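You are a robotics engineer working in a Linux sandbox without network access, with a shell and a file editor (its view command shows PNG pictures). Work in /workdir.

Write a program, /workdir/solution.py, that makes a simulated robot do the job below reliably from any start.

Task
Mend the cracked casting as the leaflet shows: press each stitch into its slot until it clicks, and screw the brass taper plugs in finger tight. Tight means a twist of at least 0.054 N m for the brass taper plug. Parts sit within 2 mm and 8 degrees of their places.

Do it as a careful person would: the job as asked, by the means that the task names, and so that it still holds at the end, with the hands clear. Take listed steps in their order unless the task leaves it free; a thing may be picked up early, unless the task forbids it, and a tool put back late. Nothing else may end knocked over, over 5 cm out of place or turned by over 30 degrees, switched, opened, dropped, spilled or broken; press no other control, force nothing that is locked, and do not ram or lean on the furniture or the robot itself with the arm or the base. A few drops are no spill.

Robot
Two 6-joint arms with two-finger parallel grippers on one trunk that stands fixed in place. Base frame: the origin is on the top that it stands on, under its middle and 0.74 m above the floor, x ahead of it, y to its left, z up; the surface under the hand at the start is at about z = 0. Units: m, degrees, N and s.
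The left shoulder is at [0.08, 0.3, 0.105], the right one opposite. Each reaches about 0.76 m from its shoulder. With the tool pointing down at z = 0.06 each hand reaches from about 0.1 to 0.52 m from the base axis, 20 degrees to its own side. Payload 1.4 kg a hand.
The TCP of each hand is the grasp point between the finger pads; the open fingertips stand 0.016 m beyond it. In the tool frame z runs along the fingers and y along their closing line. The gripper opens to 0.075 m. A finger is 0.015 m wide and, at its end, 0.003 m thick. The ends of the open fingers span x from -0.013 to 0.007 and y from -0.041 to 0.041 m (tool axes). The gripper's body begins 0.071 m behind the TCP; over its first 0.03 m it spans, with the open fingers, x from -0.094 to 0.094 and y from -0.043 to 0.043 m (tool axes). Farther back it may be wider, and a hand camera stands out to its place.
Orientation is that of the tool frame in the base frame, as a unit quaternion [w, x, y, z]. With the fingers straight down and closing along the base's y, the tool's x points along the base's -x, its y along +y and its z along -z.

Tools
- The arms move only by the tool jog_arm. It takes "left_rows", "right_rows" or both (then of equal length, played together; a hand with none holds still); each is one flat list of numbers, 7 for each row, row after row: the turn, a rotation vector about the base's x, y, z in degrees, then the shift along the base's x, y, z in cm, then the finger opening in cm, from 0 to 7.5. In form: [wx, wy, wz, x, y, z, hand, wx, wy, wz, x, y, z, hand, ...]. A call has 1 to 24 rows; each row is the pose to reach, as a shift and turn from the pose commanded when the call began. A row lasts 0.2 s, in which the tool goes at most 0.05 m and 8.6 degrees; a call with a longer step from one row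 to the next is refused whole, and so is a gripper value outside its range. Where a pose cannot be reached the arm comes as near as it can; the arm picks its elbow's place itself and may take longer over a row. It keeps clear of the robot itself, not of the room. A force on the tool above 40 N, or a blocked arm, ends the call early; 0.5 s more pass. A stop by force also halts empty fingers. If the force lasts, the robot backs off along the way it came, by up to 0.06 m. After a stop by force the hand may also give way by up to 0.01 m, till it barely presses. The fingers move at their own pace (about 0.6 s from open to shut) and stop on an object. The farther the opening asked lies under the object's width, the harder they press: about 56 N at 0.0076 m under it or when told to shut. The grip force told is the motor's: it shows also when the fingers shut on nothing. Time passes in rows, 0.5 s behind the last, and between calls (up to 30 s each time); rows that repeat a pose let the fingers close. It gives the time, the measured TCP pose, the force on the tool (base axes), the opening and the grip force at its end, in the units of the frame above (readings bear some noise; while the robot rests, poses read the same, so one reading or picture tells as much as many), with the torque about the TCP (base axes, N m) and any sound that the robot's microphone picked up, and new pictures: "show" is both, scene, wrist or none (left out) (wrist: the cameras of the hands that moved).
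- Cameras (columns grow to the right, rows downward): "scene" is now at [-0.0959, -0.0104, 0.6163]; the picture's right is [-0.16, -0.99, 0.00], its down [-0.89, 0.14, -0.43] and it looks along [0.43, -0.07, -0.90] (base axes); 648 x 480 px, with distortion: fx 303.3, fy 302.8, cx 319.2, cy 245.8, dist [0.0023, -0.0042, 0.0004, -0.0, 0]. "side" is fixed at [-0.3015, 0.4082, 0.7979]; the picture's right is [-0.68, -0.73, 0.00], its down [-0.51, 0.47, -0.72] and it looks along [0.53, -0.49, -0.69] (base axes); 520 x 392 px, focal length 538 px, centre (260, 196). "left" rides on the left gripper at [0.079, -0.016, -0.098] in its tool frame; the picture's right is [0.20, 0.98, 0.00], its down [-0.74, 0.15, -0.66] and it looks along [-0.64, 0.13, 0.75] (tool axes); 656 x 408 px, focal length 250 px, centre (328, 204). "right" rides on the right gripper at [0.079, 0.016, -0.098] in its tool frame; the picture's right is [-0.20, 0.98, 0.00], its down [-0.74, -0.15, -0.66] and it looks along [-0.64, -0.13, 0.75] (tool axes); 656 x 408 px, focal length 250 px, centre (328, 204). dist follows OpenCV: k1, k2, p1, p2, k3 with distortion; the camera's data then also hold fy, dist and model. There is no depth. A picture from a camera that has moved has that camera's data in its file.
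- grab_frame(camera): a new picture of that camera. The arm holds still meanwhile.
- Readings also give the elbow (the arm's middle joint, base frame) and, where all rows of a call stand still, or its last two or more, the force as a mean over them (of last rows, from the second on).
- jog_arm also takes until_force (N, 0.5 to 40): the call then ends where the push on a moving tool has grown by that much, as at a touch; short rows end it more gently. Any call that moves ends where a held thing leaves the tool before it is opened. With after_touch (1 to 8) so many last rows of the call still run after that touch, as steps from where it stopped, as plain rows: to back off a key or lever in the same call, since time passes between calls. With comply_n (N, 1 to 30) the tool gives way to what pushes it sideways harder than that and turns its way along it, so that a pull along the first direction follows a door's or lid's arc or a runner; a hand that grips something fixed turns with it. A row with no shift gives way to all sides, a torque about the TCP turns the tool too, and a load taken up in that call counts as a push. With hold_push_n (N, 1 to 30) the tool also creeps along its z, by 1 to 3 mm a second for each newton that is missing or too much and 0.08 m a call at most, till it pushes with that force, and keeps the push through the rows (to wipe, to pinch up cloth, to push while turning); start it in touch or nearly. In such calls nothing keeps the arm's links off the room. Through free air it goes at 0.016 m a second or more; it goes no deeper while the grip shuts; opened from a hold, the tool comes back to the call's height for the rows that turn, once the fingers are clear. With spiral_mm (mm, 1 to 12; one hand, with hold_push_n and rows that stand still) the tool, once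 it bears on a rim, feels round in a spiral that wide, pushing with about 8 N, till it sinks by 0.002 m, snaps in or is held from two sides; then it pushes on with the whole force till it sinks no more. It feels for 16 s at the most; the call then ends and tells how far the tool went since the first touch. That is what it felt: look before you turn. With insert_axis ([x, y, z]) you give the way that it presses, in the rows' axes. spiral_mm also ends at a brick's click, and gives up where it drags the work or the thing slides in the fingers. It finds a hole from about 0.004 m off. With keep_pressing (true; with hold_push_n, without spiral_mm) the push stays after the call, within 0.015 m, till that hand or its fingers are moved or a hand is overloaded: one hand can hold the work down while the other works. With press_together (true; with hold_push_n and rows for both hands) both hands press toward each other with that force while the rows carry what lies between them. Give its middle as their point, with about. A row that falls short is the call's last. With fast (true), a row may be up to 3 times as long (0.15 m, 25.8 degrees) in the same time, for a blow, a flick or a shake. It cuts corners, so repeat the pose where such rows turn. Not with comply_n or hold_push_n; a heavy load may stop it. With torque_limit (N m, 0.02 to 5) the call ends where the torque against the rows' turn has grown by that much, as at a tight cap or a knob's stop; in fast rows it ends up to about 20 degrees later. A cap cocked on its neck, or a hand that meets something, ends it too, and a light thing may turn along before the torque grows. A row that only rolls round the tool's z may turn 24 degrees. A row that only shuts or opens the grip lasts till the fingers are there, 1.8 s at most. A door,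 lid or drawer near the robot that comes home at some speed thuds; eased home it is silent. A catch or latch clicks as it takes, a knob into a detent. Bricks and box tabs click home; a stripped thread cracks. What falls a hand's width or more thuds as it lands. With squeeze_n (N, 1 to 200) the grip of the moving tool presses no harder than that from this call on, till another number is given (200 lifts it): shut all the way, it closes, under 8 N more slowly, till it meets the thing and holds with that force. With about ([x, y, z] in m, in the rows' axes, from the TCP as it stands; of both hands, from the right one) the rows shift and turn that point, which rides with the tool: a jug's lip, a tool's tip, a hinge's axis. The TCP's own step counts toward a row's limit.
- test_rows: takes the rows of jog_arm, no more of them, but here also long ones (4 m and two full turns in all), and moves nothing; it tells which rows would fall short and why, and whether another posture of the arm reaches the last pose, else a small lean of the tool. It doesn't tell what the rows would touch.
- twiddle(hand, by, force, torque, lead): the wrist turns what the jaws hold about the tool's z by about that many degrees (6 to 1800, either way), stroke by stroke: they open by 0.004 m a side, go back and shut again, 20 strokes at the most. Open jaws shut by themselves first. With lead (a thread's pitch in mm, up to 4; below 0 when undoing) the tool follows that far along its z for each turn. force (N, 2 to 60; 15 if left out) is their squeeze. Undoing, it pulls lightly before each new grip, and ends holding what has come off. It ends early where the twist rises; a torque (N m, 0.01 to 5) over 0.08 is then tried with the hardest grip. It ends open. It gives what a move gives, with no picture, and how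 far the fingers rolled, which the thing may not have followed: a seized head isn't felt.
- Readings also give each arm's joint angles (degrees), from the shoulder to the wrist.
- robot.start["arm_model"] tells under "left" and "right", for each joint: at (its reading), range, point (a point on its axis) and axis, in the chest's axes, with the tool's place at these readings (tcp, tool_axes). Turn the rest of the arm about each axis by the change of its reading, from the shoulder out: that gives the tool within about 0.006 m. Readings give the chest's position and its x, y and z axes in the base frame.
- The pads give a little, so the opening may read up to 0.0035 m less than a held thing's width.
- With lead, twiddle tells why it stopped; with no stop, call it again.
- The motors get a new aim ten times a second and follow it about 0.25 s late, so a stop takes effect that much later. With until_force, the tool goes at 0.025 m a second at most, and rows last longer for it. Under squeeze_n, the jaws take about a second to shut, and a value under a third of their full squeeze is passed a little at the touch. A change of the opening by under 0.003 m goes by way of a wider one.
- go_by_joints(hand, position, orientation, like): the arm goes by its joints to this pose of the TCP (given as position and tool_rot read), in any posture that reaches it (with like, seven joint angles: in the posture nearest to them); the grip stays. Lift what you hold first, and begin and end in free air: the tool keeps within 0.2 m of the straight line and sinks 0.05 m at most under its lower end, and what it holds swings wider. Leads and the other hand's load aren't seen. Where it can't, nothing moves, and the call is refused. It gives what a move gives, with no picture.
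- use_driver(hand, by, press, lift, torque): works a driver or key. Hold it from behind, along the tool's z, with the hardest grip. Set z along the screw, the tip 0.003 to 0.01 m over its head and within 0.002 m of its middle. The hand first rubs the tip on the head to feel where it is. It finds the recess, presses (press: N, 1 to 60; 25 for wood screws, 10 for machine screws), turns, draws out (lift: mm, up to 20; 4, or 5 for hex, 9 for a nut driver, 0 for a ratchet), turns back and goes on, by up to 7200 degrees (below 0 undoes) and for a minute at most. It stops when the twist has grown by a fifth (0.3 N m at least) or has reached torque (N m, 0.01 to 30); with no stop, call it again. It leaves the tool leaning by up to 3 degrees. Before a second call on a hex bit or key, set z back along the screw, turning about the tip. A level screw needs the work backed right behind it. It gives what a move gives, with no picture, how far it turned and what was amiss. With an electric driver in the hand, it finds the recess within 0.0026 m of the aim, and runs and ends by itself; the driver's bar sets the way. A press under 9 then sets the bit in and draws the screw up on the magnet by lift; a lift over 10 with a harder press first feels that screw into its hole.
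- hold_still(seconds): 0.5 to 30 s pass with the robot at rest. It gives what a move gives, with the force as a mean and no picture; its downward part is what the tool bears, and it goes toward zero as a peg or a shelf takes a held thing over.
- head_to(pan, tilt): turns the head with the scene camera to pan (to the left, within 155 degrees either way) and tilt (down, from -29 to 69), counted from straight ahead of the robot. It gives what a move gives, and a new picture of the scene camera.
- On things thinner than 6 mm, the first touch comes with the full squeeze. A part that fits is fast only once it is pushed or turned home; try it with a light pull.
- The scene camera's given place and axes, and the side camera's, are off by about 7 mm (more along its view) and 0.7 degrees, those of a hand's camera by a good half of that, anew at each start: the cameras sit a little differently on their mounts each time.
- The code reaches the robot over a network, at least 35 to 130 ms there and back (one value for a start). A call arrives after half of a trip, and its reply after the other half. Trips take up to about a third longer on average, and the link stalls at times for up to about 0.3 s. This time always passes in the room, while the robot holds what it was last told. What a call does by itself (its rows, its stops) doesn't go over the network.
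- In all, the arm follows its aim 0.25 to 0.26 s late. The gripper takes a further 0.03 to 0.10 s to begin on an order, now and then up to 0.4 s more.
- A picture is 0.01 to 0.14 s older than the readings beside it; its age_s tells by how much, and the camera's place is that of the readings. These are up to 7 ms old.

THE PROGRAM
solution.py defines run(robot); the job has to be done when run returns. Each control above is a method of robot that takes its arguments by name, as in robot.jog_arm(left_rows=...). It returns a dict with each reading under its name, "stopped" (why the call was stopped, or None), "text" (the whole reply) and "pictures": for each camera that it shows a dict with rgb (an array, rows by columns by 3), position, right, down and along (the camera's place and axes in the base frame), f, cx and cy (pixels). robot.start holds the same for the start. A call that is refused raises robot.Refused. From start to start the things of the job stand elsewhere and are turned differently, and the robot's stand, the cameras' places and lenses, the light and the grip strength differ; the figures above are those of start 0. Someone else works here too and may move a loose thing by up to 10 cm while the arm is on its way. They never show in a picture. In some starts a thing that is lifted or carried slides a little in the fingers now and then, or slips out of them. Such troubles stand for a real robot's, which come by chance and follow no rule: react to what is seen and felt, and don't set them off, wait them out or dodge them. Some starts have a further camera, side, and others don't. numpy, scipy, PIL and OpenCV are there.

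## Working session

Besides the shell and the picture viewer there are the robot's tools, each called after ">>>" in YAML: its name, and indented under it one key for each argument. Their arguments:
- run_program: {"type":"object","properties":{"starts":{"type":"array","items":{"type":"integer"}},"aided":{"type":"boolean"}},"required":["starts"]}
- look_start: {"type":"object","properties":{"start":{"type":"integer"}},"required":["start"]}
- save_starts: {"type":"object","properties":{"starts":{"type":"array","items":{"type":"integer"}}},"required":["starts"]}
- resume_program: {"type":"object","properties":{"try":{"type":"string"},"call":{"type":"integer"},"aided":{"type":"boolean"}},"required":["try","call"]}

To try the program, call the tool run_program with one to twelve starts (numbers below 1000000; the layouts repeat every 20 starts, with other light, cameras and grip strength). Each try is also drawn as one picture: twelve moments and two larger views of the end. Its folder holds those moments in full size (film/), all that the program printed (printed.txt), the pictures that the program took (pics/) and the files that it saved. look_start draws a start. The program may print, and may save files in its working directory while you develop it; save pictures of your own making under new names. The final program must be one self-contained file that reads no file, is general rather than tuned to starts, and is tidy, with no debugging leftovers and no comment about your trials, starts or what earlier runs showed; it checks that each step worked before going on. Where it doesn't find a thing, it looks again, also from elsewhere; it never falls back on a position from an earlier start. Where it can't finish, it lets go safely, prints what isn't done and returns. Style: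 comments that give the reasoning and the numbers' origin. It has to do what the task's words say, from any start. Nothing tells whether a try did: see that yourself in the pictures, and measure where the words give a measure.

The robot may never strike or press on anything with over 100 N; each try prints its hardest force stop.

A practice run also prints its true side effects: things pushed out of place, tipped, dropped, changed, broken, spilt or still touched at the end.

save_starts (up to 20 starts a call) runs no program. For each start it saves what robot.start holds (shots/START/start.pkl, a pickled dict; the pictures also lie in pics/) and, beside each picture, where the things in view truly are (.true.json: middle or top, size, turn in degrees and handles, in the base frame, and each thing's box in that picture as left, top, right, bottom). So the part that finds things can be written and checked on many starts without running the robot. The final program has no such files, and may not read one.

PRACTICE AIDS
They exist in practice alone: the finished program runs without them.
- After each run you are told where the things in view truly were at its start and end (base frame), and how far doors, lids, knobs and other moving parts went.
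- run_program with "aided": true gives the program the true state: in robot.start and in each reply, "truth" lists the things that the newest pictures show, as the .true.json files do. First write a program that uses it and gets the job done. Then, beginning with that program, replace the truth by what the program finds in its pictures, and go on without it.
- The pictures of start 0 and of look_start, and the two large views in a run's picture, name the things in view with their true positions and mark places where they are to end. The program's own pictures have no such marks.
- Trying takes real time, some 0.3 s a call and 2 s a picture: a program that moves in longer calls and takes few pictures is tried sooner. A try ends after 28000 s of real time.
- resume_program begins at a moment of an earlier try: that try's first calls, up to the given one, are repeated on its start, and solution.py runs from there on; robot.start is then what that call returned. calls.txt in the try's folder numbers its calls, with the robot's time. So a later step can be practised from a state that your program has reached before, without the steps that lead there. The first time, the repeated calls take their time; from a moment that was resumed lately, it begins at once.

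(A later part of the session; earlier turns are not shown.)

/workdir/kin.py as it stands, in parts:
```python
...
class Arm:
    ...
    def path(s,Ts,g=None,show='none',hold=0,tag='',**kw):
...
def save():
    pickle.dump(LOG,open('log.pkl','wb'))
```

View /workdir/runs/040_start101/film.png

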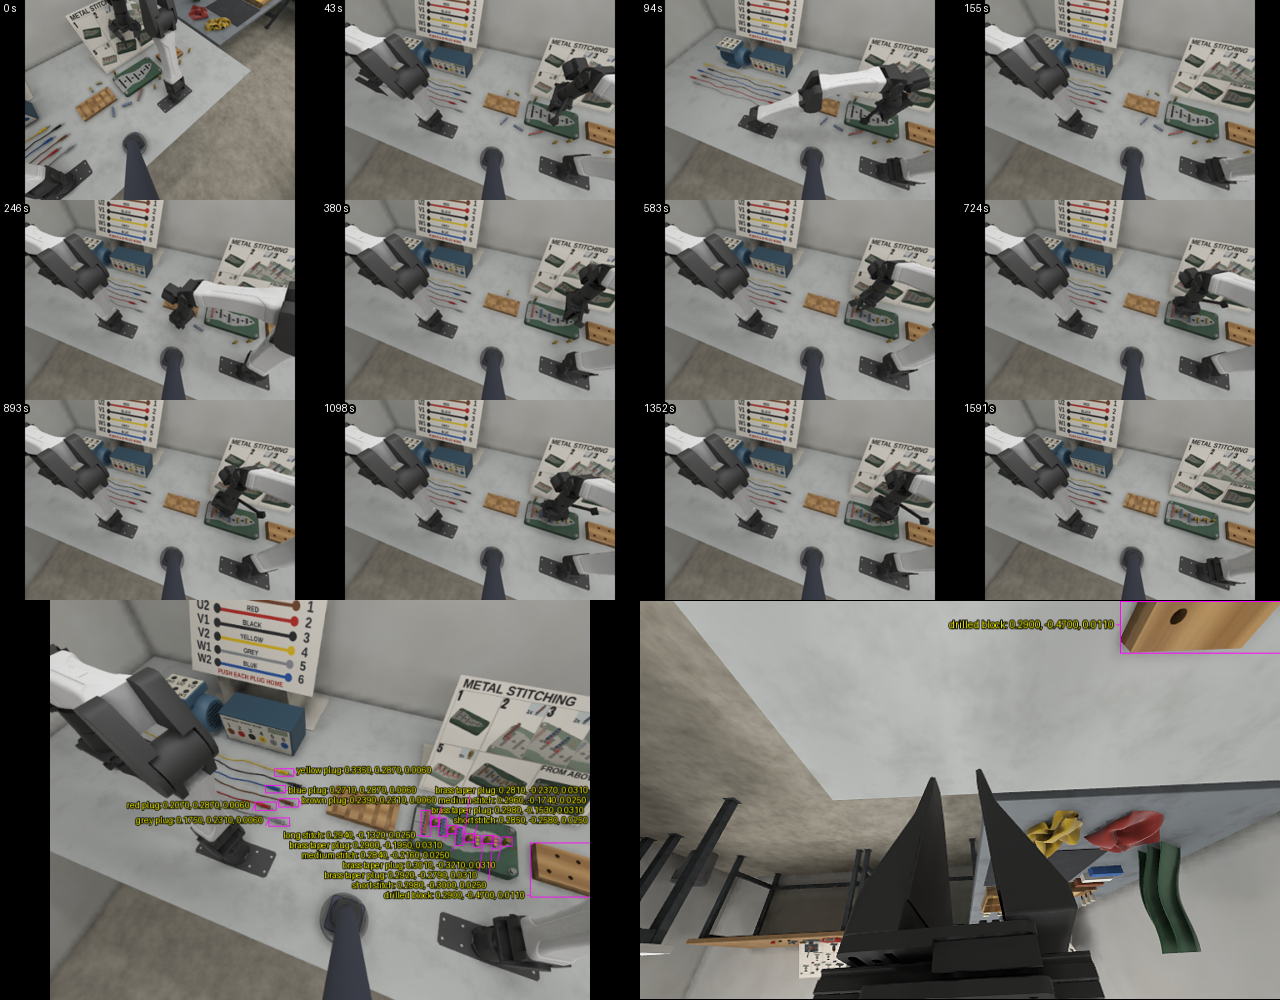

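>>> run_program:
  starts: [100,102,104,106,108,110,112,114,116,118]

```text
start 100: the program ran to its end; ended at 2268 s after 2700 calls; force stops 0; side effects: none; picture: runs/041_start100/film.png
truly, at the start (base frame, m): long stitch middle [0.337, 0.109, 0.009], turned 74.0 degrees; brass taper plug middle [0.334, -0.074, 0.018], turned -69.0 degrees; medium stitch middle [0.127, 0.045, 0.009], turned 54.0 degrees; brass taper plug middle [0.345, -0.296, 0.018], turned 179.0 degrees; medium stitch middle [0.197, -0.04, 0.009], turned -113.0 degrees; brass taper plug middle [0.327, -0.477, 0.018], turned 16.0 degrees; short stitch middle [0.259, 0.193, 0.009], turned -168.0 degrees; brass taper plug middle [0.161, -0.255, 0.006], turned 3.0 degrees; short stitch middle [0.184, 0.214, 0.009], turned -42.0 degrees; brass taper plug middle [0.125, -0.222, 0.018], turned -97.0 degrees; leaflet middle [0.514, -0.246, 0.133], turned -91.0 degrees; yellow plug middle [0.285, 0.337, 0.006], turned 179.0 degrees; winding tester middle [0.41, 0.455, 0.055], turned -90.0 degrees; black plug middle [0.253, 0.281, 0.006], turned 179.0 degrees; blue plug middle [0.221, 0.337, 0.006], turned 179.0 degrees; drilled block middle [0.24, -0.42, 0.011], turned -90.0 degrees
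truly, at the end (base frame, m): long stitch middle [0.244, -0.082, 0.025], turned -90.0 degrees; brass taper plug middle [0.231, -0.187, 0.031], turned -77.0 degrees; medium stitch middle [0.246, -0.124, 0.025], turned -90.0 degrees; brass taper plug middle [0.248, -0.103, 0.031], turned 164.0 degrees; medium stitch middle [0.234, -0.166, 0.025], turned -91.0 degrees; brass taper plug middle [0.24, -0.145, 0.031], turned 43.0 degrees; short stitch middle [0.235, -0.208, 0.025], turned 90.0 degrees; brass taper plug middle [0.251, -0.271, 0.031], turned -77.0 degrees; short stitch middle [0.248, -0.25, 0.025], turned -91.0 degrees; brass taper plug middle [0.242, -0.229, 0.031], turned -152.0 degrees; drilled block middle [0.24, -0.42, 0.011], turned -90.0 degrees; red plug middle [0.157, 0.337, 0.006], turned 179.0 degrees; blue plug middle [0.221, 0.337, 0.006], turned 179.0 degrees; grey plug middle [0.125, 0.281, 0.006], turned 179.0 degrees; brown plug middle [0.189, 0.281, 0.006], turned 179.0 degrees; yellow plug middle [0.285, 0.337, 0.006], turned 179.0 degrees
At a medium part, the fingers met something on the way down; trying another way.
At a medium part, the fingers met something on the way down; trying another way.
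All five stitches clicked home, and all five plugs are tight.

start 102: the program ran to its end; ended at 1683 s after 980 calls; force stops 0; side effects: none; picture: runs/041_start102/film.png
truly, at the start (base frame, m): long stitch middle [0.246, -0.004, 0.009], turned 118.0 degrees; brass taper plug middle [0.464, -0.244, 0.018], turned -133.0 degrees; medium stitch middle [0.414, 0.053, 0.009], turned 54.0 degrees; brass taper plug middle [0.424, -0.227, 0.018], turned 32.0 degrees; medium stitch middle [0.205, 0.157, 0.009], turned 171.0 degrees; brass taper plug middle [0.268, -0.366, 0.006], turned -151.0 degrees; short stitch middle [0.446, -0.001, 0.009], turned 124.0 degrees; brass taper plug middle [0.242, -0.415, 0.018], turned -92.0 degrees; short stitch middle [0.425, 0.172, 0.009], turned 82.0 degrees; brass taper plug middle [0.271, -0.393, 0.018], turned 151.0 degrees; black plug middle [0.353, 0.331, 0.006], turned 179.0 degrees; yellow plug middle [0.385, 0.387, 0.006], turned 179.0 degrees; brown plug middle [0.289, 0.331, 0.006], turned 179.0 degrees; blue plug middle [0.321, 0.387, 0.006], turned 179.0 degrees; red plug middle [0.257, 0.387, 0.006], turned 179.0 degrees; drilled block middle [0.216, -0.282, 0.011], turned -77.0 degrees
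truly, at the end (base frame, m): long stitch middle [0.344, -0.032, 0.025], turned 90.0 degrees; brass taper plug middle [0.34, -0.095, 0.031], turned -139.0 degrees; medium stitch middle [0.334, -0.116, 0.025], turned -90.0 degrees; brass taper plug middle [0.342, -0.179, 0.031], turned 41.0 degrees; medium stitch middle [0.346, -0.074, 0.025], turned 90.0 degrees; brass taper plug middle [0.351, -0.221, 0.031], turned 41.0 degrees; short stitch middle [0.335, -0.158, 0.025], turned 89.0 degrees; brass taper plug middle [0.348, -0.053, 0.031], turned -80.0 degrees; short stitch middle [0.348, -0.2, 0.025], turned -90.0 degrees; brass taper plug middle [0.331, -0.137, 0.031], turned 161.0 degrees; red plug middle [0.257, 0.387, 0.006], turned 179.0 degrees; grey plug middle [0.225, 0.331, 0.006], turned 179.0 degrees; blue plug middle [0.321, 0.387, 0.006], turned 179.0 degrees; drilled block middle [0.216, -0.282, 0.011], turned -77.0 degrees; brown plug middle [0.289, 0.331, 0.006], turned 179.0 degrees; yellow plug middle [0.385, 0.387, 0.006], turned 179.0 degrees
All five stitches clicked home, and all five plugs are tight.

start 104: the program ran to its end; ended at 1615 s after 1307 calls; force stops 0; side effects: none; picture: runs/041_start104/film.png
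truly, at the start (base frame, m): long stitch middle [0.173, -0.068, 0.009], turned -7.0 degrees; brass taper plug middle [0.205, -0.611, 0.018], turned -64.0 degrees; medium stitch middle [0.272, 0.132, 0.009], turned -149.0 degrees; brass taper plug middle [0.335, -0.237, 0.018], turned -174.0 degrees; medium stitch middle [0.185, 0.028, 0.009], turned 25.0 degrees; brass taper plug middle [0.341, -0.508, 0.018], turned -158.0 degrees; short stitch middle [0.36, -0.293, 0.009], turned -30.0 degrees; brass taper plug middle [0.242, -0.47, 0.029], turned -56.0 degrees; short stitch middle [0.324, 0.151, 0.009], turned 103.0 degrees; brass taper plug middle [0.16, -0.509, 0.018], turned -47.0 degrees; leaflet middle [0.523, -0.302, 0.133], turned -87.0 degrees; winding tester middle [0.41, 0.405, 0.055], turned -90.0 degrees; yellow plug middle [0.285, 0.287, 0.006], turned 179.0 degrees; black plug middle [0.253, 0.231, 0.006], turned 179.0 degrees; blue plug middle [0.221, 0.287, 0.006], turned 179.0 degrees; drilled block middle [0.266, -0.471, 0.011], turned -92.0 degrees
truly, at the end (base frame, m): long stitch middle [0.244, -0.132, 0.025], turned -90.0 degrees; brass taper plug middle [0.242, -0.279, 0.031], turned -77.0 degrees; medium stitch middle [0.246, -0.174, 0.025], turned 90.0 degrees; brass taper plug middle [0.24, -0.195, 0.031], turned -138.0 degrees; medium stitch middle [0.234, -0.216, 0.025], turned -90.0 degrees; brass taper plug middle [0.231, -0.237, 0.031], turned 164.0 degrees; short stitch middle [0.235, -0.258, 0.025], turned -90.0 degrees; brass taper plug middle [0.248, -0.153, 0.031], turned -77.0 degrees; short stitch middle [0.248, -0.3, 0.025], turned -90.0 degrees; brass taper plug middle [0.251, -0.321, 0.031], turned -16.0 degrees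; drilled block middle [0.266, -0.471, 0.011], turned -92.0 degrees; red plug middle [0.157, 0.287, 0.006], turned 179.0 degrees; blue plug middle [0.221, 0.287, 0.006], turned 179.0 degrees; electric motor middle [0.385, 0.67, 0.073], turned -90.0 degrees; grey plug middle [0.125, 0.231, 0.006], turned 179.0 degrees; yellow plug middle [0.285, 0.287, 0.006], turned 179.0 degrees
All five stitches clicked home, and all five plugs are tight.

start 106: the program ran to its end; ended at 1974 s after 1080 calls; force stops 0; side effects: none; picture: runs/041_start106/film.png
truly, at the start (base frame, m): long stitch middle [0.368, 0.219, 0.009], turned -139.0 degrees; brass taper plug middle [0.331, -0.516, 0.018], turned -103.0 degrees; medium stitch middle [0.44, 0.088, 0.009], turned 124.0 degrees; brass taper plug middle [0.425, -0.398, 0.018], turned 114.0 degrees; medium stitch middle [0.247, 0.062, 0.009], turned 95.0 degrees; brass taper plug middle [0.225, -0.484, 0.018], turned -42.0 degrees; short stitch middle [0.239, -0.214, 0.009], turned 21.0 degrees; brass taper plug middle [0.276, -0.331, 0.018], turned 23.0 degrees; short stitch middle [0.39, -0.027, 0.009], turned 73.0 degrees; brass taper plug middle [0.43, -0.446, 0.018], turned 49.0 degrees; yellow plug middle [0.385, 0.337, 0.006], turned 179.0 degrees; black plug middle [0.353, 0.281, 0.006], turned 179.0 degrees; blue plug middle [0.321, 0.337, 0.006], turned 179.0 degrees; brown plug middle [0.289, 0.281, 0.006], turned 179.0 degrees; drilled block middle [0.34, -0.42, 0.011], turned -90.0 degrees; red plug middle [0.257, 0.337, 0.006], turned 179.0 degrees
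truly, at the end (base frame, m): long stitch middle [0.344, -0.082, 0.025], turned 90.0 degrees; brass taper plug middle [0.342, -0.229, 0.031], turned -140.0 degrees; medium stitch middle [0.334, -0.166, 0.025], turned 90.0 degrees; brass taper plug middle [0.331, -0.187, 0.031], turned 160.0 degrees; medium stitch middle [0.346, -0.124, 0.025], turned 90.0 degrees; brass taper plug middle [0.34, -0.145, 0.031], turned -80.0 degrees; short stitch middle [0.335, -0.208, 0.025], turned -90.0 degrees; brass taper plug middle [0.348, -0.103, 0.031], turned 41.0 degrees; short stitch middle [0.348, -0.25, 0.025], turned 90.0 degrees; brass taper plug middle [0.351, -0.271, 0.031], turned 38.0 degrees; red plug middle [0.257, 0.337, 0.006], turned 179.0 degrees; grey plug middle [0.225, 0.281, 0.006], turned 179.0 degrees; drilled block middle [0.34, -0.42, 0.011], turned -90.0 degrees; blue plug middle [0.321, 0.337, 0.006], turned 179.0 degrees; brown plug middle [0.289, 0.281, 0.006], turned 179.0 degrees; yellow plug middle [0.385, 0.337, 0.006], turned 179.0 degrees
Place 2: the right hand did not arrive (the held thing left the tool); trying again.
Place 3: the medium part is not where it was; trying again.
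All five stitches clicked home, and all five plugs are tight.

start 108: the program ran to its end; ended at 1788 s after 1026 calls; force stops 0; side effects: none; picture: runs/041_start108/film.png
truly, at the start (base frame, m): long stitch middle [0.234, -0.277, 0.009], turned -69.0 degrees; brass taper plug middle [0.459, -0.455, 0.018], turned 177.0 degrees; medium stitch middle [0.226, -0.066, 0.009], turned -138.0 degrees; brass taper plug middle [0.24, -0.607, 0.018], turned 65.0 degrees; medium stitch middle [0.305, 0.132, 0.009], turned 59.0 degrees; brass taper plug middle [0.294, -0.421, 0.018], turned -84.0 degrees; short stitch middle [0.338, 0.045, 0.025], turned -93.0 degrees; brass taper plug middle [0.455, -0.247, 0.018], turned 126.0 degrees; short stitch middle [0.386, 0.096, 0.009], turned -80.0 degrees; brass taper plug middle [0.304, -0.645, 0.018], turned 179.0 degrees; yellow plug middle [0.385, 0.237, 0.006], turned 179.0 degrees; winding tester middle [0.51, 0.355, 0.055], turned -90.0 degrees; blue plug middle [0.321, 0.237, 0.006], turned 179.0 degrees; black plug middle [0.353, 0.181, 0.006], turned 179.0 degrees; red plug middle [0.257, 0.237, 0.006], turned 179.0 degrees; brown plug middle [0.289, 0.181, 0.006], turned 179.0 degrees
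truly, at the end (base frame, m): long stitch middle [0.344, -0.182, 0.025], turned -90.0 degrees; brass taper plug middle [0.331, -0.287, 0.031], turned 164.0 degrees; medium stitch middle [0.346, -0.224, 0.025], turned 90.0 degrees; brass taper plug middle [0.342, -0.329, 0.031], turned 58.0 degrees; medium stitch middle [0.334, -0.266, 0.025], turned -90.0 degrees; brass taper plug middle [0.34, -0.245, 0.031], turned -137.0 degrees; short stitch middle [0.348, -0.35, 0.025], turned -90.0 degrees; brass taper plug middle [0.351, -0.371, 0.031], turned 105.0 degrees; short stitch middle [0.335, -0.308, 0.025], turned -90.0 degrees; brass taper plug middle [0.348, -0.203, 0.031], turned 164.0 degrees; drilled block middle [0.34, -0.52, 0.011], turned -90.0 degrees; red plug middle [0.257, 0.237, 0.006], turned 179.0 degrees; electric motor middle [0.485, 0.62, 0.073], turned -90.0 degrees; blue plug middle [0.321, 0.237, 0.006], turned 179.0 degrees; grey plug middle [0.225, 0.181, 0.006], turned 179.0 degrees; brown plug middle [0.289, 0.181, 0.006], turned 179.0 degrees
All five stitches clicked home, and all five plugs are tight.

start 110: the program ran to its end; ended at 2043 s after 1666 calls; force stops 0; side effects: none; picture: runs/041_start110/film.png
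truly, at the start (base frame, m): long stitch middle [0.131, -0.101, 0.009], turned 97.0 degrees; brass taper plug middle [0.223, -0.56, 0.018], turned 13.0 degrees; medium stitch middle [0.342, 0.085, 0.009], turned 2.0 degrees; brass taper plug middle [0.31, -0.344, 0.018], turned -50.0 degrees; medium stitch middle [0.37, 0.157, 0.005], turned -54.0 degrees; brass taper plug middle [0.336, -0.419, 0.006], turned 55.0 degrees; short stitch middle [0.14, -0.024, 0.009], turned -73.0 degrees; brass taper plug middle [0.144, -0.335, 0.018], turned -139.0 degrees; short stitch middle [0.134, -0.16, 0.009], turned -39.0 degrees; brass taper plug middle [0.173, -0.43, 0.006], turned 87.0 degrees; drilled block middle [0.259, -0.409, 0.011], turned -112.0 degrees; black plug middle [0.364, 0.195, 0.006], turned 149.0 degrees; yellow plug middle [0.285, 0.337, 0.006], turned 179.0 degrees; winding tester middle [0.41, 0.455, 0.055], turned -90.0 degrees; blue plug middle [0.221, 0.337, 0.006], turned 179.0 degrees; brown plug middle [0.189, 0.281, 0.006], turned 179.0 degrees
truly, at the end (base frame, m): long stitch middle [0.244, -0.082, 0.025], turned -90.0 degrees; brass taper plug middle [0.248, -0.103, 0.031], turned -19.0 degrees; medium stitch middle [0.246, -0.124, 0.025], turned -90.0 degrees; brass taper plug middle [0.24, -0.145, 0.031], turned -20.0 degrees; medium stitch middle [0.234, -0.166, 0.025], turned 90.0 degrees; brass taper plug middle [0.231, -0.187, 0.031], turned -138.0 degrees; short stitch middle [0.248, -0.25, 0.025], turned -90.0 degrees; brass taper plug middle [0.251, -0.271, 0.031], turned -138.0 degrees; short stitch middle [0.235, -0.208, 0.025], turned -91.0 degrees; brass taper plug middle [0.242, -0.229, 0.031], turned -18.0 degrees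; red plug middle [0.157, 0.337, 0.006], turned 179.0 degrees; drilled block middle [0.259, -0.409, 0.011], turned -112.0 degrees; blue plug middle [0.221, 0.337, 0.006], turned 179.0 degrees; grey plug middle [0.125, 0.281, 0.006], turned 179.0 degrees; yellow plug middle [0.285, 0.337, 0.006], turned 179.0 degrees; brown plug middle [0.189, 0.281, 0.006], turned 179.0 degrees
All five stitches clicked home, and all five plugs are tight.

start 112: the program ran to its end; ended at 2112 s after 1151 calls; force stops 0; side effects: none; picture: runs/041_start112/film.png
truly, at the start (base frame, m): long stitch middle [0.248, 0.202, 0.009], turned 159.0 degrees; brass taper plug middle [0.415, -0.347, 0.018], turned 91.0 degrees; medium stitch middle [0.223, 0.048, 0.009], turned -41.0 degrees; brass taper plug middle [0.256, 0.001, 0.006], turned 17.0 degrees; medium stitch middle [0.446, -0.174, 0.009], turned -174.0 degrees; brass taper plug middle [0.258, -0.296, 0.018], turned 25.0 degrees; short stitch middle [0.341, 0.241, 0.009], turned 54.0 degrees; brass taper plug middle [0.425, -0.428, 0.018], turned 63.0 degrees; short stitch middle [0.46, -0.022, 0.009], turned -13.0 degrees; black plug middle [0.353, 0.331, 0.006], turned 179.0 degrees; yellow plug middle [0.385, 0.387, 0.006], turned 179.0 degrees; brown plug middle [0.289, 0.331, 0.006], turned 179.0 degrees; blue plug middle [0.321, 0.387, 0.006], turned 179.0 degrees; red plug middle [0.257, 0.387, 0.006], turned 179.0 degrees; grooved block middle [0.34, 0.13, 0.01], turned -90.0 degrees; grey plug middle [0.225, 0.331, 0.006], turned 179.0 degrees
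truly, at the end (base frame, m): long stitch middle [0.344, -0.032, 0.025], turned 90.0 degrees; brass taper plug middle [0.34, -0.095, 0.031], turned 99.0 degrees; medium stitch middle [0.334, -0.116, 0.025], turned -90.0 degrees; brass taper plug middle [0.351, -0.221, 0.031], turned 101.0 degrees; medium stitch middle [0.346, -0.074, 0.025], turned -90.0 degrees; brass taper plug middle [0.342, -0.179, 0.031], turned 41.0 degrees; short stitch middle [0.348, -0.2, 0.025], turned -91.0 degrees; brass taper plug middle [0.331, -0.137, 0.031], turned 99.0 degrees; short stitch middle [0.335, -0.158, 0.025], turned -90.0 degrees; brass taper plug middle [0.348, -0.053, 0.031], turned 99.0 degrees; red plug middle [0.257, 0.387, 0.006], turned 179.0 degrees; grey plug middle [0.225, 0.331, 0.006], turned 179.0 degrees; blue plug middle [0.321, 0.387, 0.006], turned 179.0 degrees; brown plug middle [0.289, 0.331, 0.006], turned 179.0 degrees; drilled block middle [0.212, -0.256, 0.011], turned -100.0 degrees; yellow plug middle [0.385, 0.387, 0.006], turned 179.0 degrees
Place 1: the long part is not where it was; trying again.
Place 1: the long part is not where it was; trying again.
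Place 3: the medium part is not where it was; trying again.
All five stitches clicked home, and all five plugs are tight.

start 114: the program ran to its end; ended at 1842 s after 1126 calls; force stops 0; side effects: none; picture: runs/041_start114/film.png
truly, at the start (base frame, m): long stitch middle [0.244, 0.102, 0.009], turned 101.0 degrees; brass taper plug middle [0.223, -0.36, 0.018], turned -44.0 degrees; medium stitch middle [0.357, 0.166, 0.009], turned -143.0 degrees; brass taper plug middle [0.285, -0.509, 0.018], turned 95.0 degrees; medium stitch middle [0.264, 0.028, 0.009], turned 162.0 degrees; brass taper plug middle [0.452, -0.33, 0.018], turned 17.0 degrees; short stitch middle [0.248, -0.066, 0.009], turned -112.0 degrees; brass taper plug middle [0.331, -0.235, 0.031], turned 15.0 degrees; short stitch middle [0.436, -0.138, 0.009], turned -134.0 degrees; brass taper plug middle [0.255, -0.444, 0.006], turned 67.0 degrees; yellow plug middle [0.385, 0.287, 0.006], turned 179.0 degrees; black plug middle [0.353, 0.231, 0.006], turned 179.0 degrees; blue plug middle [0.321, 0.287, 0.006], turned 179.0 degrees; winding tester middle [0.51, 0.405, 0.055], turned -90.0 degrees; brown plug middle [0.289, 0.231, 0.006], turned 179.0 degrees; red plug middle [0.257, 0.287, 0.006], turned 179.0 degrees
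truly, at the end (base frame, m): long stitch middle [0.344, -0.132, 0.025], turned 90.0 degrees; brass taper plug middle [0.348, -0.153, 0.031], turned -18.0 degrees; medium stitch middle [0.334, -0.216, 0.025], turned 90.0 degrees; brass taper plug middle [0.342, -0.279, 0.031], turned 102.0 degrees; medium stitch middle [0.346, -0.174, 0.025], turned 90.0 degrees; brass taper plug middle [0.331, -0.237, 0.031], turned -77.0 degrees; short stitch middle [0.335, -0.258, 0.025], turned 90.0 degrees; brass taper plug middle [0.34, -0.195, 0.031], turned -18.0 degrees; short stitch middle [0.348, -0.3, 0.025], turned -91.0 degrees; brass taper plug middle [0.351, -0.321, 0.031], turned 161.0 degrees; drilled block middle [0.319, -0.442, 0.011], turned -69.0 degrees; red plug middle [0.257, 0.287, 0.006], turned 179.0 degrees; grey plug middle [0.225, 0.231, 0.006], turned 179.0 degrees; blue plug middle [0.321, 0.287, 0.006], turned 179.0 degrees; brown plug middle [0.289, 0.231, 0.006], turned 179.0 degrees; electric motor middle [0.485, 0.67, 0.073], turned -90.0 degrees
Place 10: the right hand did not arrive (it fell short); trying again.
Place 10: the plug part is not where it was; trying again.
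All five stitches clicked home, and all five plugs are tight.

start 116: the program ran to its end; ended at 1674 s after 987 calls; force stops 0; side effects: none; picture: runs/041_start116/film.png
truly, at the start (base frame, m): long stitch middle [0.402, 0.085, 0.009], turned 163.0 degrees; brass taper plug middle [0.168, -0.191, 0.018], turned 107.0 degrees; medium stitch middle [0.175, 0.029, 0.009], turned 28.0 degrees; brass taper plug middle [0.367, -0.514, 0.018], turned -68.0 degrees; medium stitch middle [0.261, 0.202, 0.009], turned -94.0 degrees; brass taper plug middle [0.4, -0.341, 0.018], turned 87.0 degrees; short stitch middle [0.413, 0.01, 0.009], turned 38.0 degrees; brass taper plug middle [0.251, -0.532, 0.018], turned 57.0 degrees; short stitch middle [0.372, 0.015, 0.009], turned -38.0 degrees; brass taper plug middle [0.371, -0.28, 0.018], turned 114.0 degrees; yellow plug middle [0.335, 0.337, 0.006], turned 179.0 degrees; black plug middle [0.303, 0.281, 0.006], turned 179.0 degrees; winding tester middle [0.46, 0.455, 0.055], turned -90.0 degrees; blue plug middle [0.271, 0.337, 0.006], turned 179.0 degrees; drilled block middle [0.29, -0.42, 0.011], turned -90.0 degrees; brown plug middle [0.239, 0.281, 0.006], turned 179.0 degrees
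truly, at the end (base frame, m): long stitch middle [0.294, -0.082, 0.025], turned 90.0 degrees; brass taper plug middle [0.29, -0.145, 0.031], turned 99.0 degrees; medium stitch middle [0.296, -0.124, 0.025], turned -90.0 degrees; brass taper plug middle [0.281, -0.187, 0.031], turned -83.0 degrees; medium stitch middle [0.284, -0.166, 0.025], turned 90.0 degrees; brass taper plug middle [0.298, -0.103, 0.031], turned 38.0 degrees; short stitch middle [0.285, -0.208, 0.025], turned -90.0 degrees; brass taper plug middle [0.292, -0.229, 0.031], turned 159.0 degrees; short stitch middle [0.298, -0.25, 0.025], turned -90.0 degrees; brass taper plug middle [0.301, -0.271, 0.031], turned 98.0 degrees; drilled block middle [0.29, -0.42, 0.011], turned -90.0 degrees; red plug middle [0.207, 0.337, 0.006], turned 179.0 degrees; blue plug middle [0.271, 0.337, 0.006], turned 179.0 degrees; grey plug middle [0.175, 0.281, 0.006], turned 179.0 degrees; brown plug middle [0.239, 0.281, 0.006], turned 179.0 degrees; yellow plug middle [0.335, 0.337, 0.006], turned 179.0 degrees
Place 1: the long part is not where it was; trying again.
All five stitches clicked home, and all five plugs are tight.

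start 118: the program ran to its end; ended at 1779 s after 1057 calls; force stops 0; side effects: none; picture: runs/041_start118/film.png
truly, at the start (base frame, m): long stitch middle [0.348, 0.224, 0.009], turned -165.0 degrees; brass taper plug middle [0.4, -0.464, 0.018], turned 113.0 degrees; medium stitch middle [0.369, 0.014, 0.009], turned -57.0 degrees; brass taper plug middle [0.221, -0.431, 0.018], turned 46.0 degrees; medium stitch middle [0.206, 0.039, 0.009], turned 138.0 degrees; brass taper plug middle [0.354, -0.404, 0.018], turned 115.0 degrees; short stitch middle [0.224, 0.123, 0.015], turned -113.0 degrees; brass taper plug middle [0.208, -0.49, 0.018], turned 81.0 degrees; short stitch middle [0.296, 0.204, 0.009], turned 146.0 degrees; brass taper plug middle [0.192, -0.229, 0.018], turned 94.0 degrees; yellow plug middle [0.335, 0.337, 0.006], turned 179.0 degrees; black plug middle [0.303, 0.281, 0.006], turned 179.0 degrees; blue plug middle [0.271, 0.337, 0.006], turned 179.0 degrees; winding tester middle [0.46, 0.455, 0.055], turned -90.0 degrees; brown plug middle [0.239, 0.281, 0.006], turned 179.0 degrees; drilled block middle [0.29, -0.42, 0.011], turned -90.0 degrees
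truly, at the end (base frame, m): long stitch middle [0.294, -0.082, 0.025], turned 90.0 degrees; brass taper plug middle [0.301, -0.271, 0.031], turned 103.0 degrees; medium stitch middle [0.284, -0.166, 0.025], turned -90.0 degrees; brass taper plug middle [0.292, -0.229, 0.031], turned 42.0 degrees; medium stitch middle [0.296, -0.124, 0.025], turned 90.0 degrees; brass taper plug middle [0.281, -0.187, 0.031], turned 102.0 degrees; short stitch middle [0.298, -0.25, 0.025], turned 89.0 degrees; brass taper plug middle [0.29, -0.145, 0.031], turned 102.0 degrees; short stitch middle [0.285, -0.208, 0.025], turned 90.0 degrees; brass taper plug middle [0.298, -0.103, 0.031], turned 102.0 degrees; drilled block middle [0.29, -0.42, 0.011], turned -90.0 degrees; red plug middle [0.207, 0.337, 0.006], turned 179.0 degrees; blue plug middle [0.271, 0.337, 0.006], turned 179.0 degrees; grey plug middle [0.175, 0.281, 0.006], turned 179.0 degrees; brown plug middle [0.239, 0.281, 0.006], turned 179.0 degrees; yellow plug middle [0.335, 0.337, 0.006], turned 179.0 degrees
All five stitches clicked home, and all five plugs are tight.
```

```bash
cd /workdir && md5sum solution.py final_a.py && ls runs/041_start114 && for d in runs/040_* runs/041_*; do echo "== $d"; cat $d/printed.txt; done
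```

```text
50cfb4067285a487a2db98fb01db6880  solution.py
50cfb4067285a487a2db98fb01db6880  final_a.py
calls.txt
film
film.png
pics
printed.txt
solution.py
== runs/040_start101
Place 3: the right hand did not arrive (the held thing left the tool); trying again.
All five stitches clicked home, and all five plugs are tight.
== runs/040_start103
All five stitches clicked home, and all five plugs are tight.
== runs/040_start105
All five stitches clicked home, and all five plugs are tight.
== runs/040_start107
All five stitches clicked home, and all five plugs are tight.
== runs/040_start109
Place 2: the medium part is not where it was; trying again.
All five stitches clicked home, and all five plugs are tight.
== runs/040_start111
All five stitches clicked home, and all five plugs are tight.
== runs/040_start113
All five stitches clicked home, and all five plugs are tight.
== runs/040_start115
All five stitches clicked home, and all five plugs are tight.
== runs/040_start117
All five stitches clicked home, and all five plugs are tight.
== runs/040_start119
All five stitches clicked home, and all five plugs are tight.
== runs/041_start100
At a medium part, the fingers met something on the way down; trying another way.
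At a medium part, the fingers met something on the way down; trying another way.
All five stitches clicked home, and all five plugs are tight.
== runs/041_start102
All five stitches clicked home, and all five plugs are tight.
== runs/041_start104
All five stitches clicked home, and all five plugs are tight.
== runs/041_start106
Place 2: the right hand did not arrive (the held thing left the tool); trying again.
Place 3: the medium part is not where it was; trying again.
All five stitches clicked home, and all five plugs are tight.
== runs/041_start108
All five stitches clicked home, and all five plugs are tight.
== runs/041_start110
All five stitches clicked home, and all five plugs are tight.
== runs/041_start112
Place 1: the long part is not where it was; trying again.
Place 1: the long part is not where it was; trying again.
Place 3: the medium part is not where it was; trying again.
All five stitches clicked home, and all five plugs are tight.
== runs/041_start114
Place 10: the right hand did not arrive (it fell short); trying again.
Place 10: the plug part is not where it was; trying again.
All five stitches clicked home, and all five plugs are tight.
== runs/041_start116
Place 1: the long part is not where it was; trying again.
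All five stitches clicked home, and all five plugs are tight.
== runs/041_start118
All five stitches clicked home, and all five plugs are tight.
```

View /workdir/runs/041_start114/film.png

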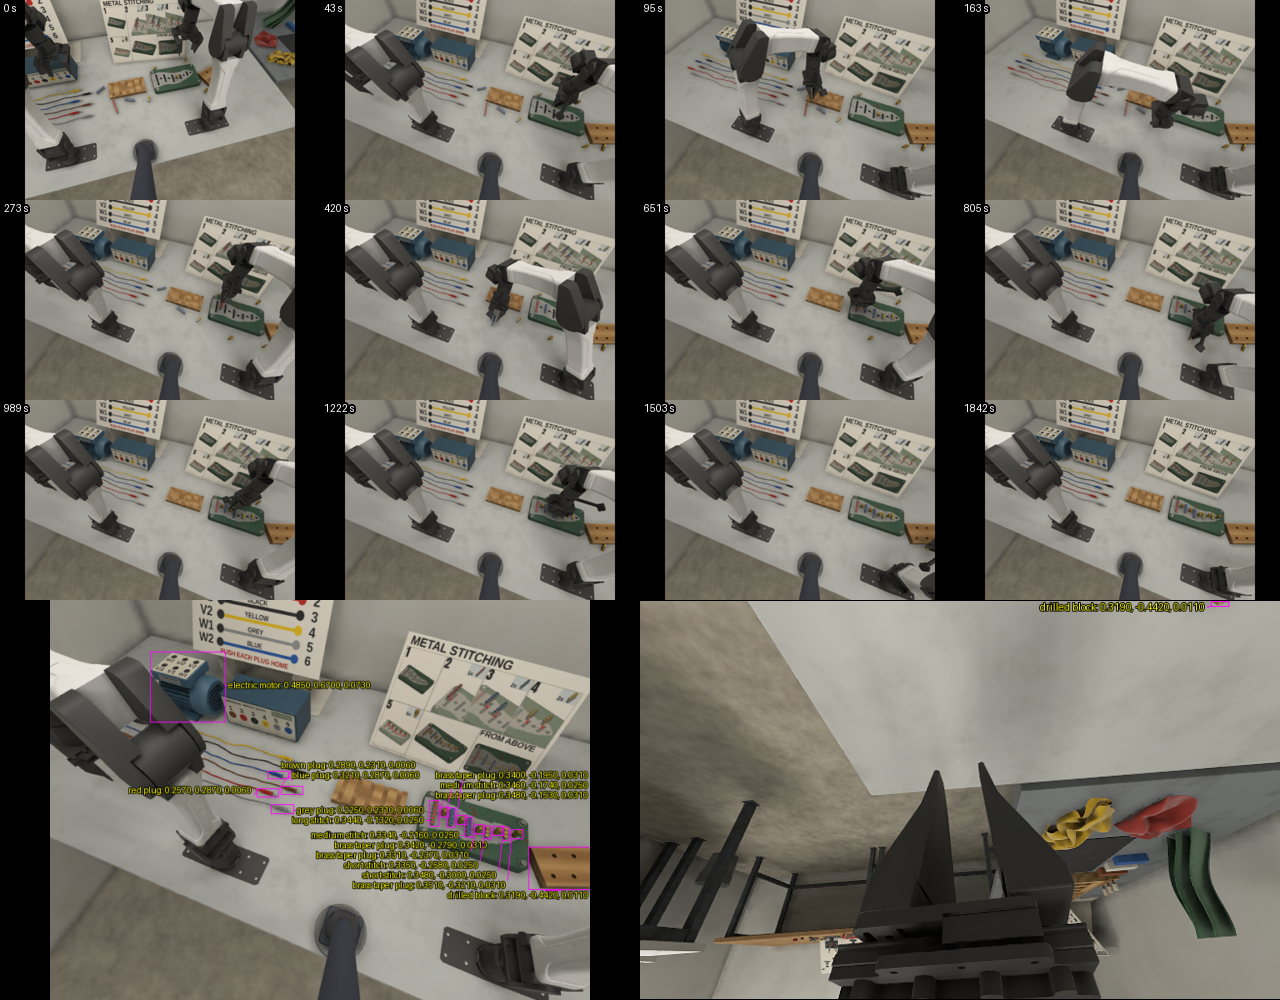

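View /workdir/runs/041_start112/film.png

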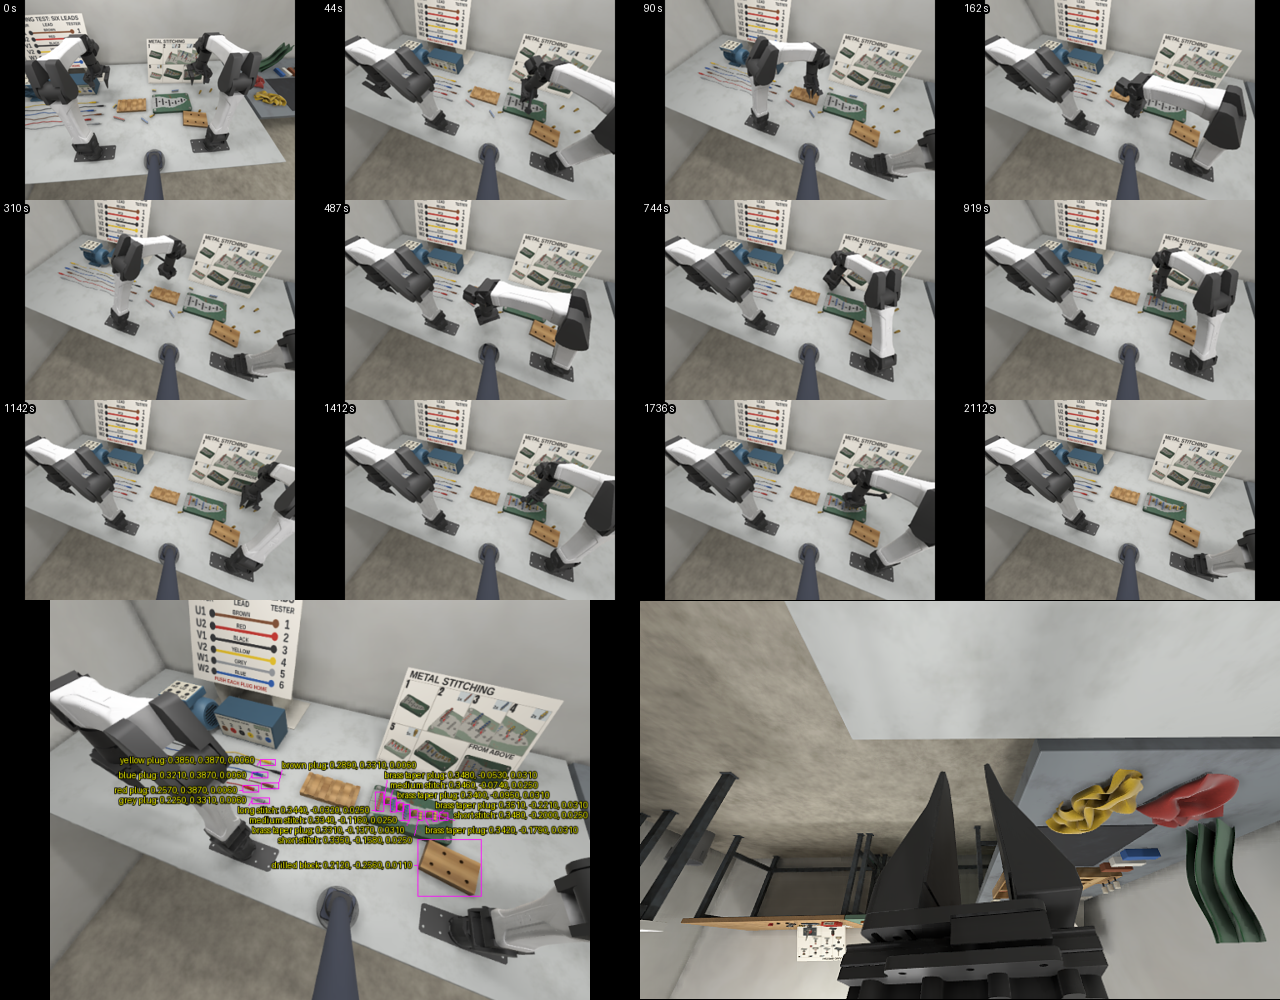

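```bash
cd /workdir && head -5 runs/041_start114/calls.txt | cut -c1-300; echo; for d in runs/040_* runs/041_*; do echo "$d calls=$(wc -l < $d/calls.txt) thud=$(grep -ci thud $d/calls.txt) crack=$(grep -ci crack $d/calls.txt) click=$(grep -ci click $d/calls.txt) left=$(grep -ci 'left the tool' $d/calls.txt) same=$(cmp -s $d/solution.py solution.py && echo y || echo n)"; done; python3 - <<'E'
import ast,re
s=open('/workdir/solution.py').read()
ast.parse(s)
print('open(' in s, [l for l in s.splitlines() if re.search(r'\b(truth|DEV|pickle|np\.load|imread|imwrite)\b',l)])
print([l for l in s.splitlines() if re.search(r'\b(start \d|trial|earlier run|try \d)',l,re.I)])
E
```

```text
1 0.8 s go_by_joints
2 4.8 s jog_arm
3 5.5 s go_by_joints
4 9.5 s jog_arm
5 10.7 s head_to

runs/040_start101 calls=945 thud=0 crack=0 click=0 left=0 same=y
runs/040_start103 calls=1272 thud=0 crack=0 click=0 left=0 same=y
runs/040_start105 calls=1000 thud=0 crack=0 click=0 left=0 same=y
runs/040_start107 calls=943 thud=0 crack=0 click=0 left=0 same=y
runs/040_start109 calls=972 thud=0 crack=0 click=0 left=0 same=y
runs/040_start111 calls=1033 thud=0 crack=0 click=0 left=0 same=y
runs/040_start113 calls=986 thud=0 crack=0 click=0 left=0 same=y
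runs/040_start115 calls=975 thud=0 crack=0 click=0 left=0 same=y
runs/040_start117 calls=1657 thud=0 crack=0 click=0 left=0 same=y
runs/040_start119 calls=1324 thud=0 crack=0 click=0 left=0 same=y
runs/041_start100 calls=2700 thud=0 crack=0 click=0 left=0 same=y
runs/041_start102 calls=980 thud=0 crack=0 click=0 left=0 same=y
runs/041_start104 calls=1307 thud=0 crack=0 click=0 left=0 same=y
runs/041_start106 calls=1080 thud=0 crack=0 click=0 left=0 same=y
runs/041_start108 calls=1026 thud=0 crack=0 click=0 left=0 same=y
runs/041_start110 calls=1666 thud=0 crack=0 click=0 left=0 same=y
runs/041_start112 calls=1151 thud=0 crack=0 click=0 left=0 same=y
runs/041_start114 calls=1126 thud=0 crack=0 click=0 left=0 same=y
runs/041_start116 calls=987 thud=0 crack=0 click=0 left=0 same=y
runs/041_start118 calls=1057 thud=0 crack=0 click=0 left=0 same=y
False ['    def learn(self, seen, truth, weight):', '            miss, slope = slopes(lambda d: offset(self.tool(self.joints, errors + d) @ seen, truth), len(errors))']
['        """Enter the held part, after a trial landing beside its place.', '        stitch, trial = hand.held.part.kind != "plug", beside(self.bench, hand.held.part.kind, target)', '        self.travel(hand, raised(trial @ inv(hand.held.frame), HOVER))', '                lead = offset(trial, self.stand(hand, trial)) * level']
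```

```bash
cd /workdir && grep -n "fell short\|is not where it was\|met something on the way down" solution.py; ls runs/041_start114/pics | wc -l; ls runs/041_start114/pics | tail -40
```

```text
764:        """Play these aims; False if the robot stopped or fell short."""
779:        why = re.sub(r"^.*?: |;.*", "", self.reply["stopped"] or "it fell short")
1823:            raise Trouble(f"the {part.kind} part is not where it was")
1889:                return self.withdraw(move, "the fingers met something on the way down")
260
720_right.json
720_right.png
751_right.json
751_right.png
780_right.json
780_right.png
810_right.json
810_right.png
819_right.json
819_right.png
823_right.json
823_right.png
831_right.json
831_right.png
836_right.json
836_right.png
844_right.json
844_right.png
849_right.json
849_right.png
879_right.json
879_right.png
908_right.json
908_right.png
938_right.json
938_right.png
947_right.json
947_right.png
960_right.json
960_right.png
979_right.json
979_right.png
989_right.json
989_right.png
991_right.json
991_right.png
993_right.json
993_right.png
995_right.json
995_right.png
```

```bash
cd /workdir && ls runs/041_start114/pics | grep png | sort -n | tail -42 | tr '\n' ' '; echo; ls runs/041_start112/pics | grep png | sort -n | head -70 | tr '\n' ' '; echo; sed -n 770,785p solution.py; sed -n 1805,1830p solution.py; sed -n 1875,1895p solution.py; grep -n "trying again" solution.py
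```

```text
685_right.png 689_right.png 693_right.png 703_right.png 708_right.png 715_right.png 720_right.png 751_right.png 780_right.png 810_right.png 819_right.png 823_right.png 831_right.png 836_right.png 844_right.png 849_right.png 879_right.png 908_right.png 938_right.png 947_right.png 960_right.png 979_right.png 989_right.png 991_right.png 993_right.png 995_right.png 1008_right.png 1013_right.png 1015_right.png 1017_right.png 1019_right.png 1027_right.png 1046_right.png 1064_right.png 1074_right.png 1079_right.png 1086_right.png 1091_right.png 1121_right.png 1150_right.png 1180_right.png 1188_right.png 
000_left.png 000_right.png 000_scene.png 000_side.png 006_scene.png 007_scene.png 011_right.png 013_right.png 015_right.png 019_right.png 023_right.png 028_right.png 032_right.png 035_right.png 044_left.png 047_left.png 049_left.png 053_left.png 057_left.png 060_left.png 064_left.png 067_left.png 071_left.png 075_left.png 080_right.png 082_right.png 085_right.png 088_right.png 093_right.png 095_right.png 099_right.png 101_right.png 104_right.png 109_right.png 117_left.png 120_left.png 122_left.png 125_left.png 132_right.png 134_right.png 138_right.png 141_right.png 143_right.png 149_left.png 151_left.png 160_right.png 166_right.png 169_right.png 177_left.png 179_left.png 181_left.png 183_left.png 186_left.png 192_right.png 195_right.png 197_right.png 199_right.png 203_right.png 208_right.png 210_right.png 212_right.png 214_right.png 217_right.png 219_right.png 223_left.png 225_left.png 232_right.png 238_right.png 241_right.png 247_right.png 
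                return False
            self.aim = chunk[-1]
        return True

    def play(self, aims, **options):
        if not self.jog(aims, **options):
            raise self.held_up()

    def held_up(self):
        why = re.sub(r"^.*?: |;.*", "", self.reply["stopped"] or "it fell short")
        return Trouble(f"the {self.name} hand did not arrive ({why})")

    def anchor(self):
        """After a stop the robot's command is known only roughly; in free air, set it anew."""
        if self.adrift:
            aim, reading = self.read, lambda key: self.reply[f"{self.name}_{key}"]
                            if other is not part and other.kind in kinds])

    def refind(self, hand, part):
        """From just above a part, its exact pose; None if it lies elsewhere or otherwise than was thought."""
        bench, whole, frames = self.bench, self.look_at(hand, part), look_alikes(part.kind, part.frame)
        if part.kind == "plug":  # from afar, its ends may have been confused
            frames.append(part.frame @ about(Z_AXIS * PLUG_LENGTH / 2, rot_y(np.pi)))
        shapes, found = shapes_of(bench, part.kind, part.frame), []
        view = whole.behind([corners(box) for box in bench.low() if support(bench, part.middle()) == 0
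                             and unblocked(points_on(shapes[-1], part.frame), whole.camera[:3, 3], [box]).mean() < 0.9])
        for frame in frames:
            start = max((slide(view, shape, frame, 12) for shape in shapes), key=lambda found: found[0])[1]
            fit = fit_pose([(view, shape) for shape in shapes], frame, resting_sigma(bench, part, 8, 1.5), start=start)
            score = max(slide(view, shape, fit.frame, 1)[0] for shape in shapes)
            found.append((score + 0.04 * (frame is frames[0]), fit.frame))
        score, frame = max(found, key=lambda found: found[0])
        if score < FOUND:
            bench.missed.append(copy.copy(part))
            raise Trouble(f"the {part.kind} part is not where it was")
        same = (np.abs(offset(frame, part.frame)) < spread(7, (12, 12, 45))).all()
        # An error in height is the hand's, for the part rests on something. A block beside the part
        # is taken from the same picture, so that the gap between them is right.
        error = part_box(part.kind, frame).frame[2, 3] - part.middle()[2]
        part.frame = levelled(bench, part.kind, raised(frame, -error))
        for k, block in enumerate(bench.blocks):
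            if distances(corners(part.box()), [block]).min() < 20 * MM:
        tool = pick_pose(seen, grasp, ease)
        self.bench.failed.append((hand.name, tool))  # until it has worked
        if move.way == "drag":
            hand.grip(0)
        hand.settle(raised(tool, HOVER - 8 * MM))
        return tool

    def pick(self, move):
        """Grasp a part and lift it; False if it has to be planned for anew."""
        part, hand, grasp, tool = move.part, move.hand, move.grasp, self.approach(move)
        if tool is None:
            return False
        if hand.touch(raised(tool, -6 * MM * grasp.low)):
            if not grasp.low or hand.goal[2, 3] > tool[2, 3] + 4 * MM:
                return self.withdraw(move, "the fingers met something on the way down")
            tool = raised(hand.goal, 1.2 * MM)
        hand.settle(tool)
        hand.grip(0, squeeze_n=200)
        if not grasp.width - 4.5 * MM < hand.gap < grasp.width + 3 * MM:
            return self.withdraw(move, "the fingers did not close on the part")
        # The fingers centre the part and turn it square to them, but leave it where it is along their width.
2119:                print(f"Place {index + 1}: {trouble}; trying again.")
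```

```bash
cd /workdir && python3 - <<'E'
import glob,os
from PIL import Image, ImageDraw
def sheet(run, lo, hi, out, cols=5, w=390):
    fs=sorted(glob.glob(f'runs/{run}/pics/*.png'), key=lambda f:int(os.path.basename(f).split('_')[0]))
    fs=[f for f in fs if lo<=int(os.path.basename(f).split('_')[0])<=hi]
    h=int(w*408/656)
    S=Image.new('RGB',(cols*w,((len(fs)+cols-1)//cols)*h))
    for i,f in enumerate(fs):
        im=Image.open(f).convert('RGB').resize((w,h))
        ImageDraw.Draw(im).text((4,4),os.path.basename(f),fill=(255,255,0))
        S.paste(im,((i%cols)*w,(i//cols)*h))
    S.save(out); print(len(fs),S.size)
sheet('041_start114',930,1126,'/tmp/s114.png')
E
```

```text
21 (1950, 1210)
```

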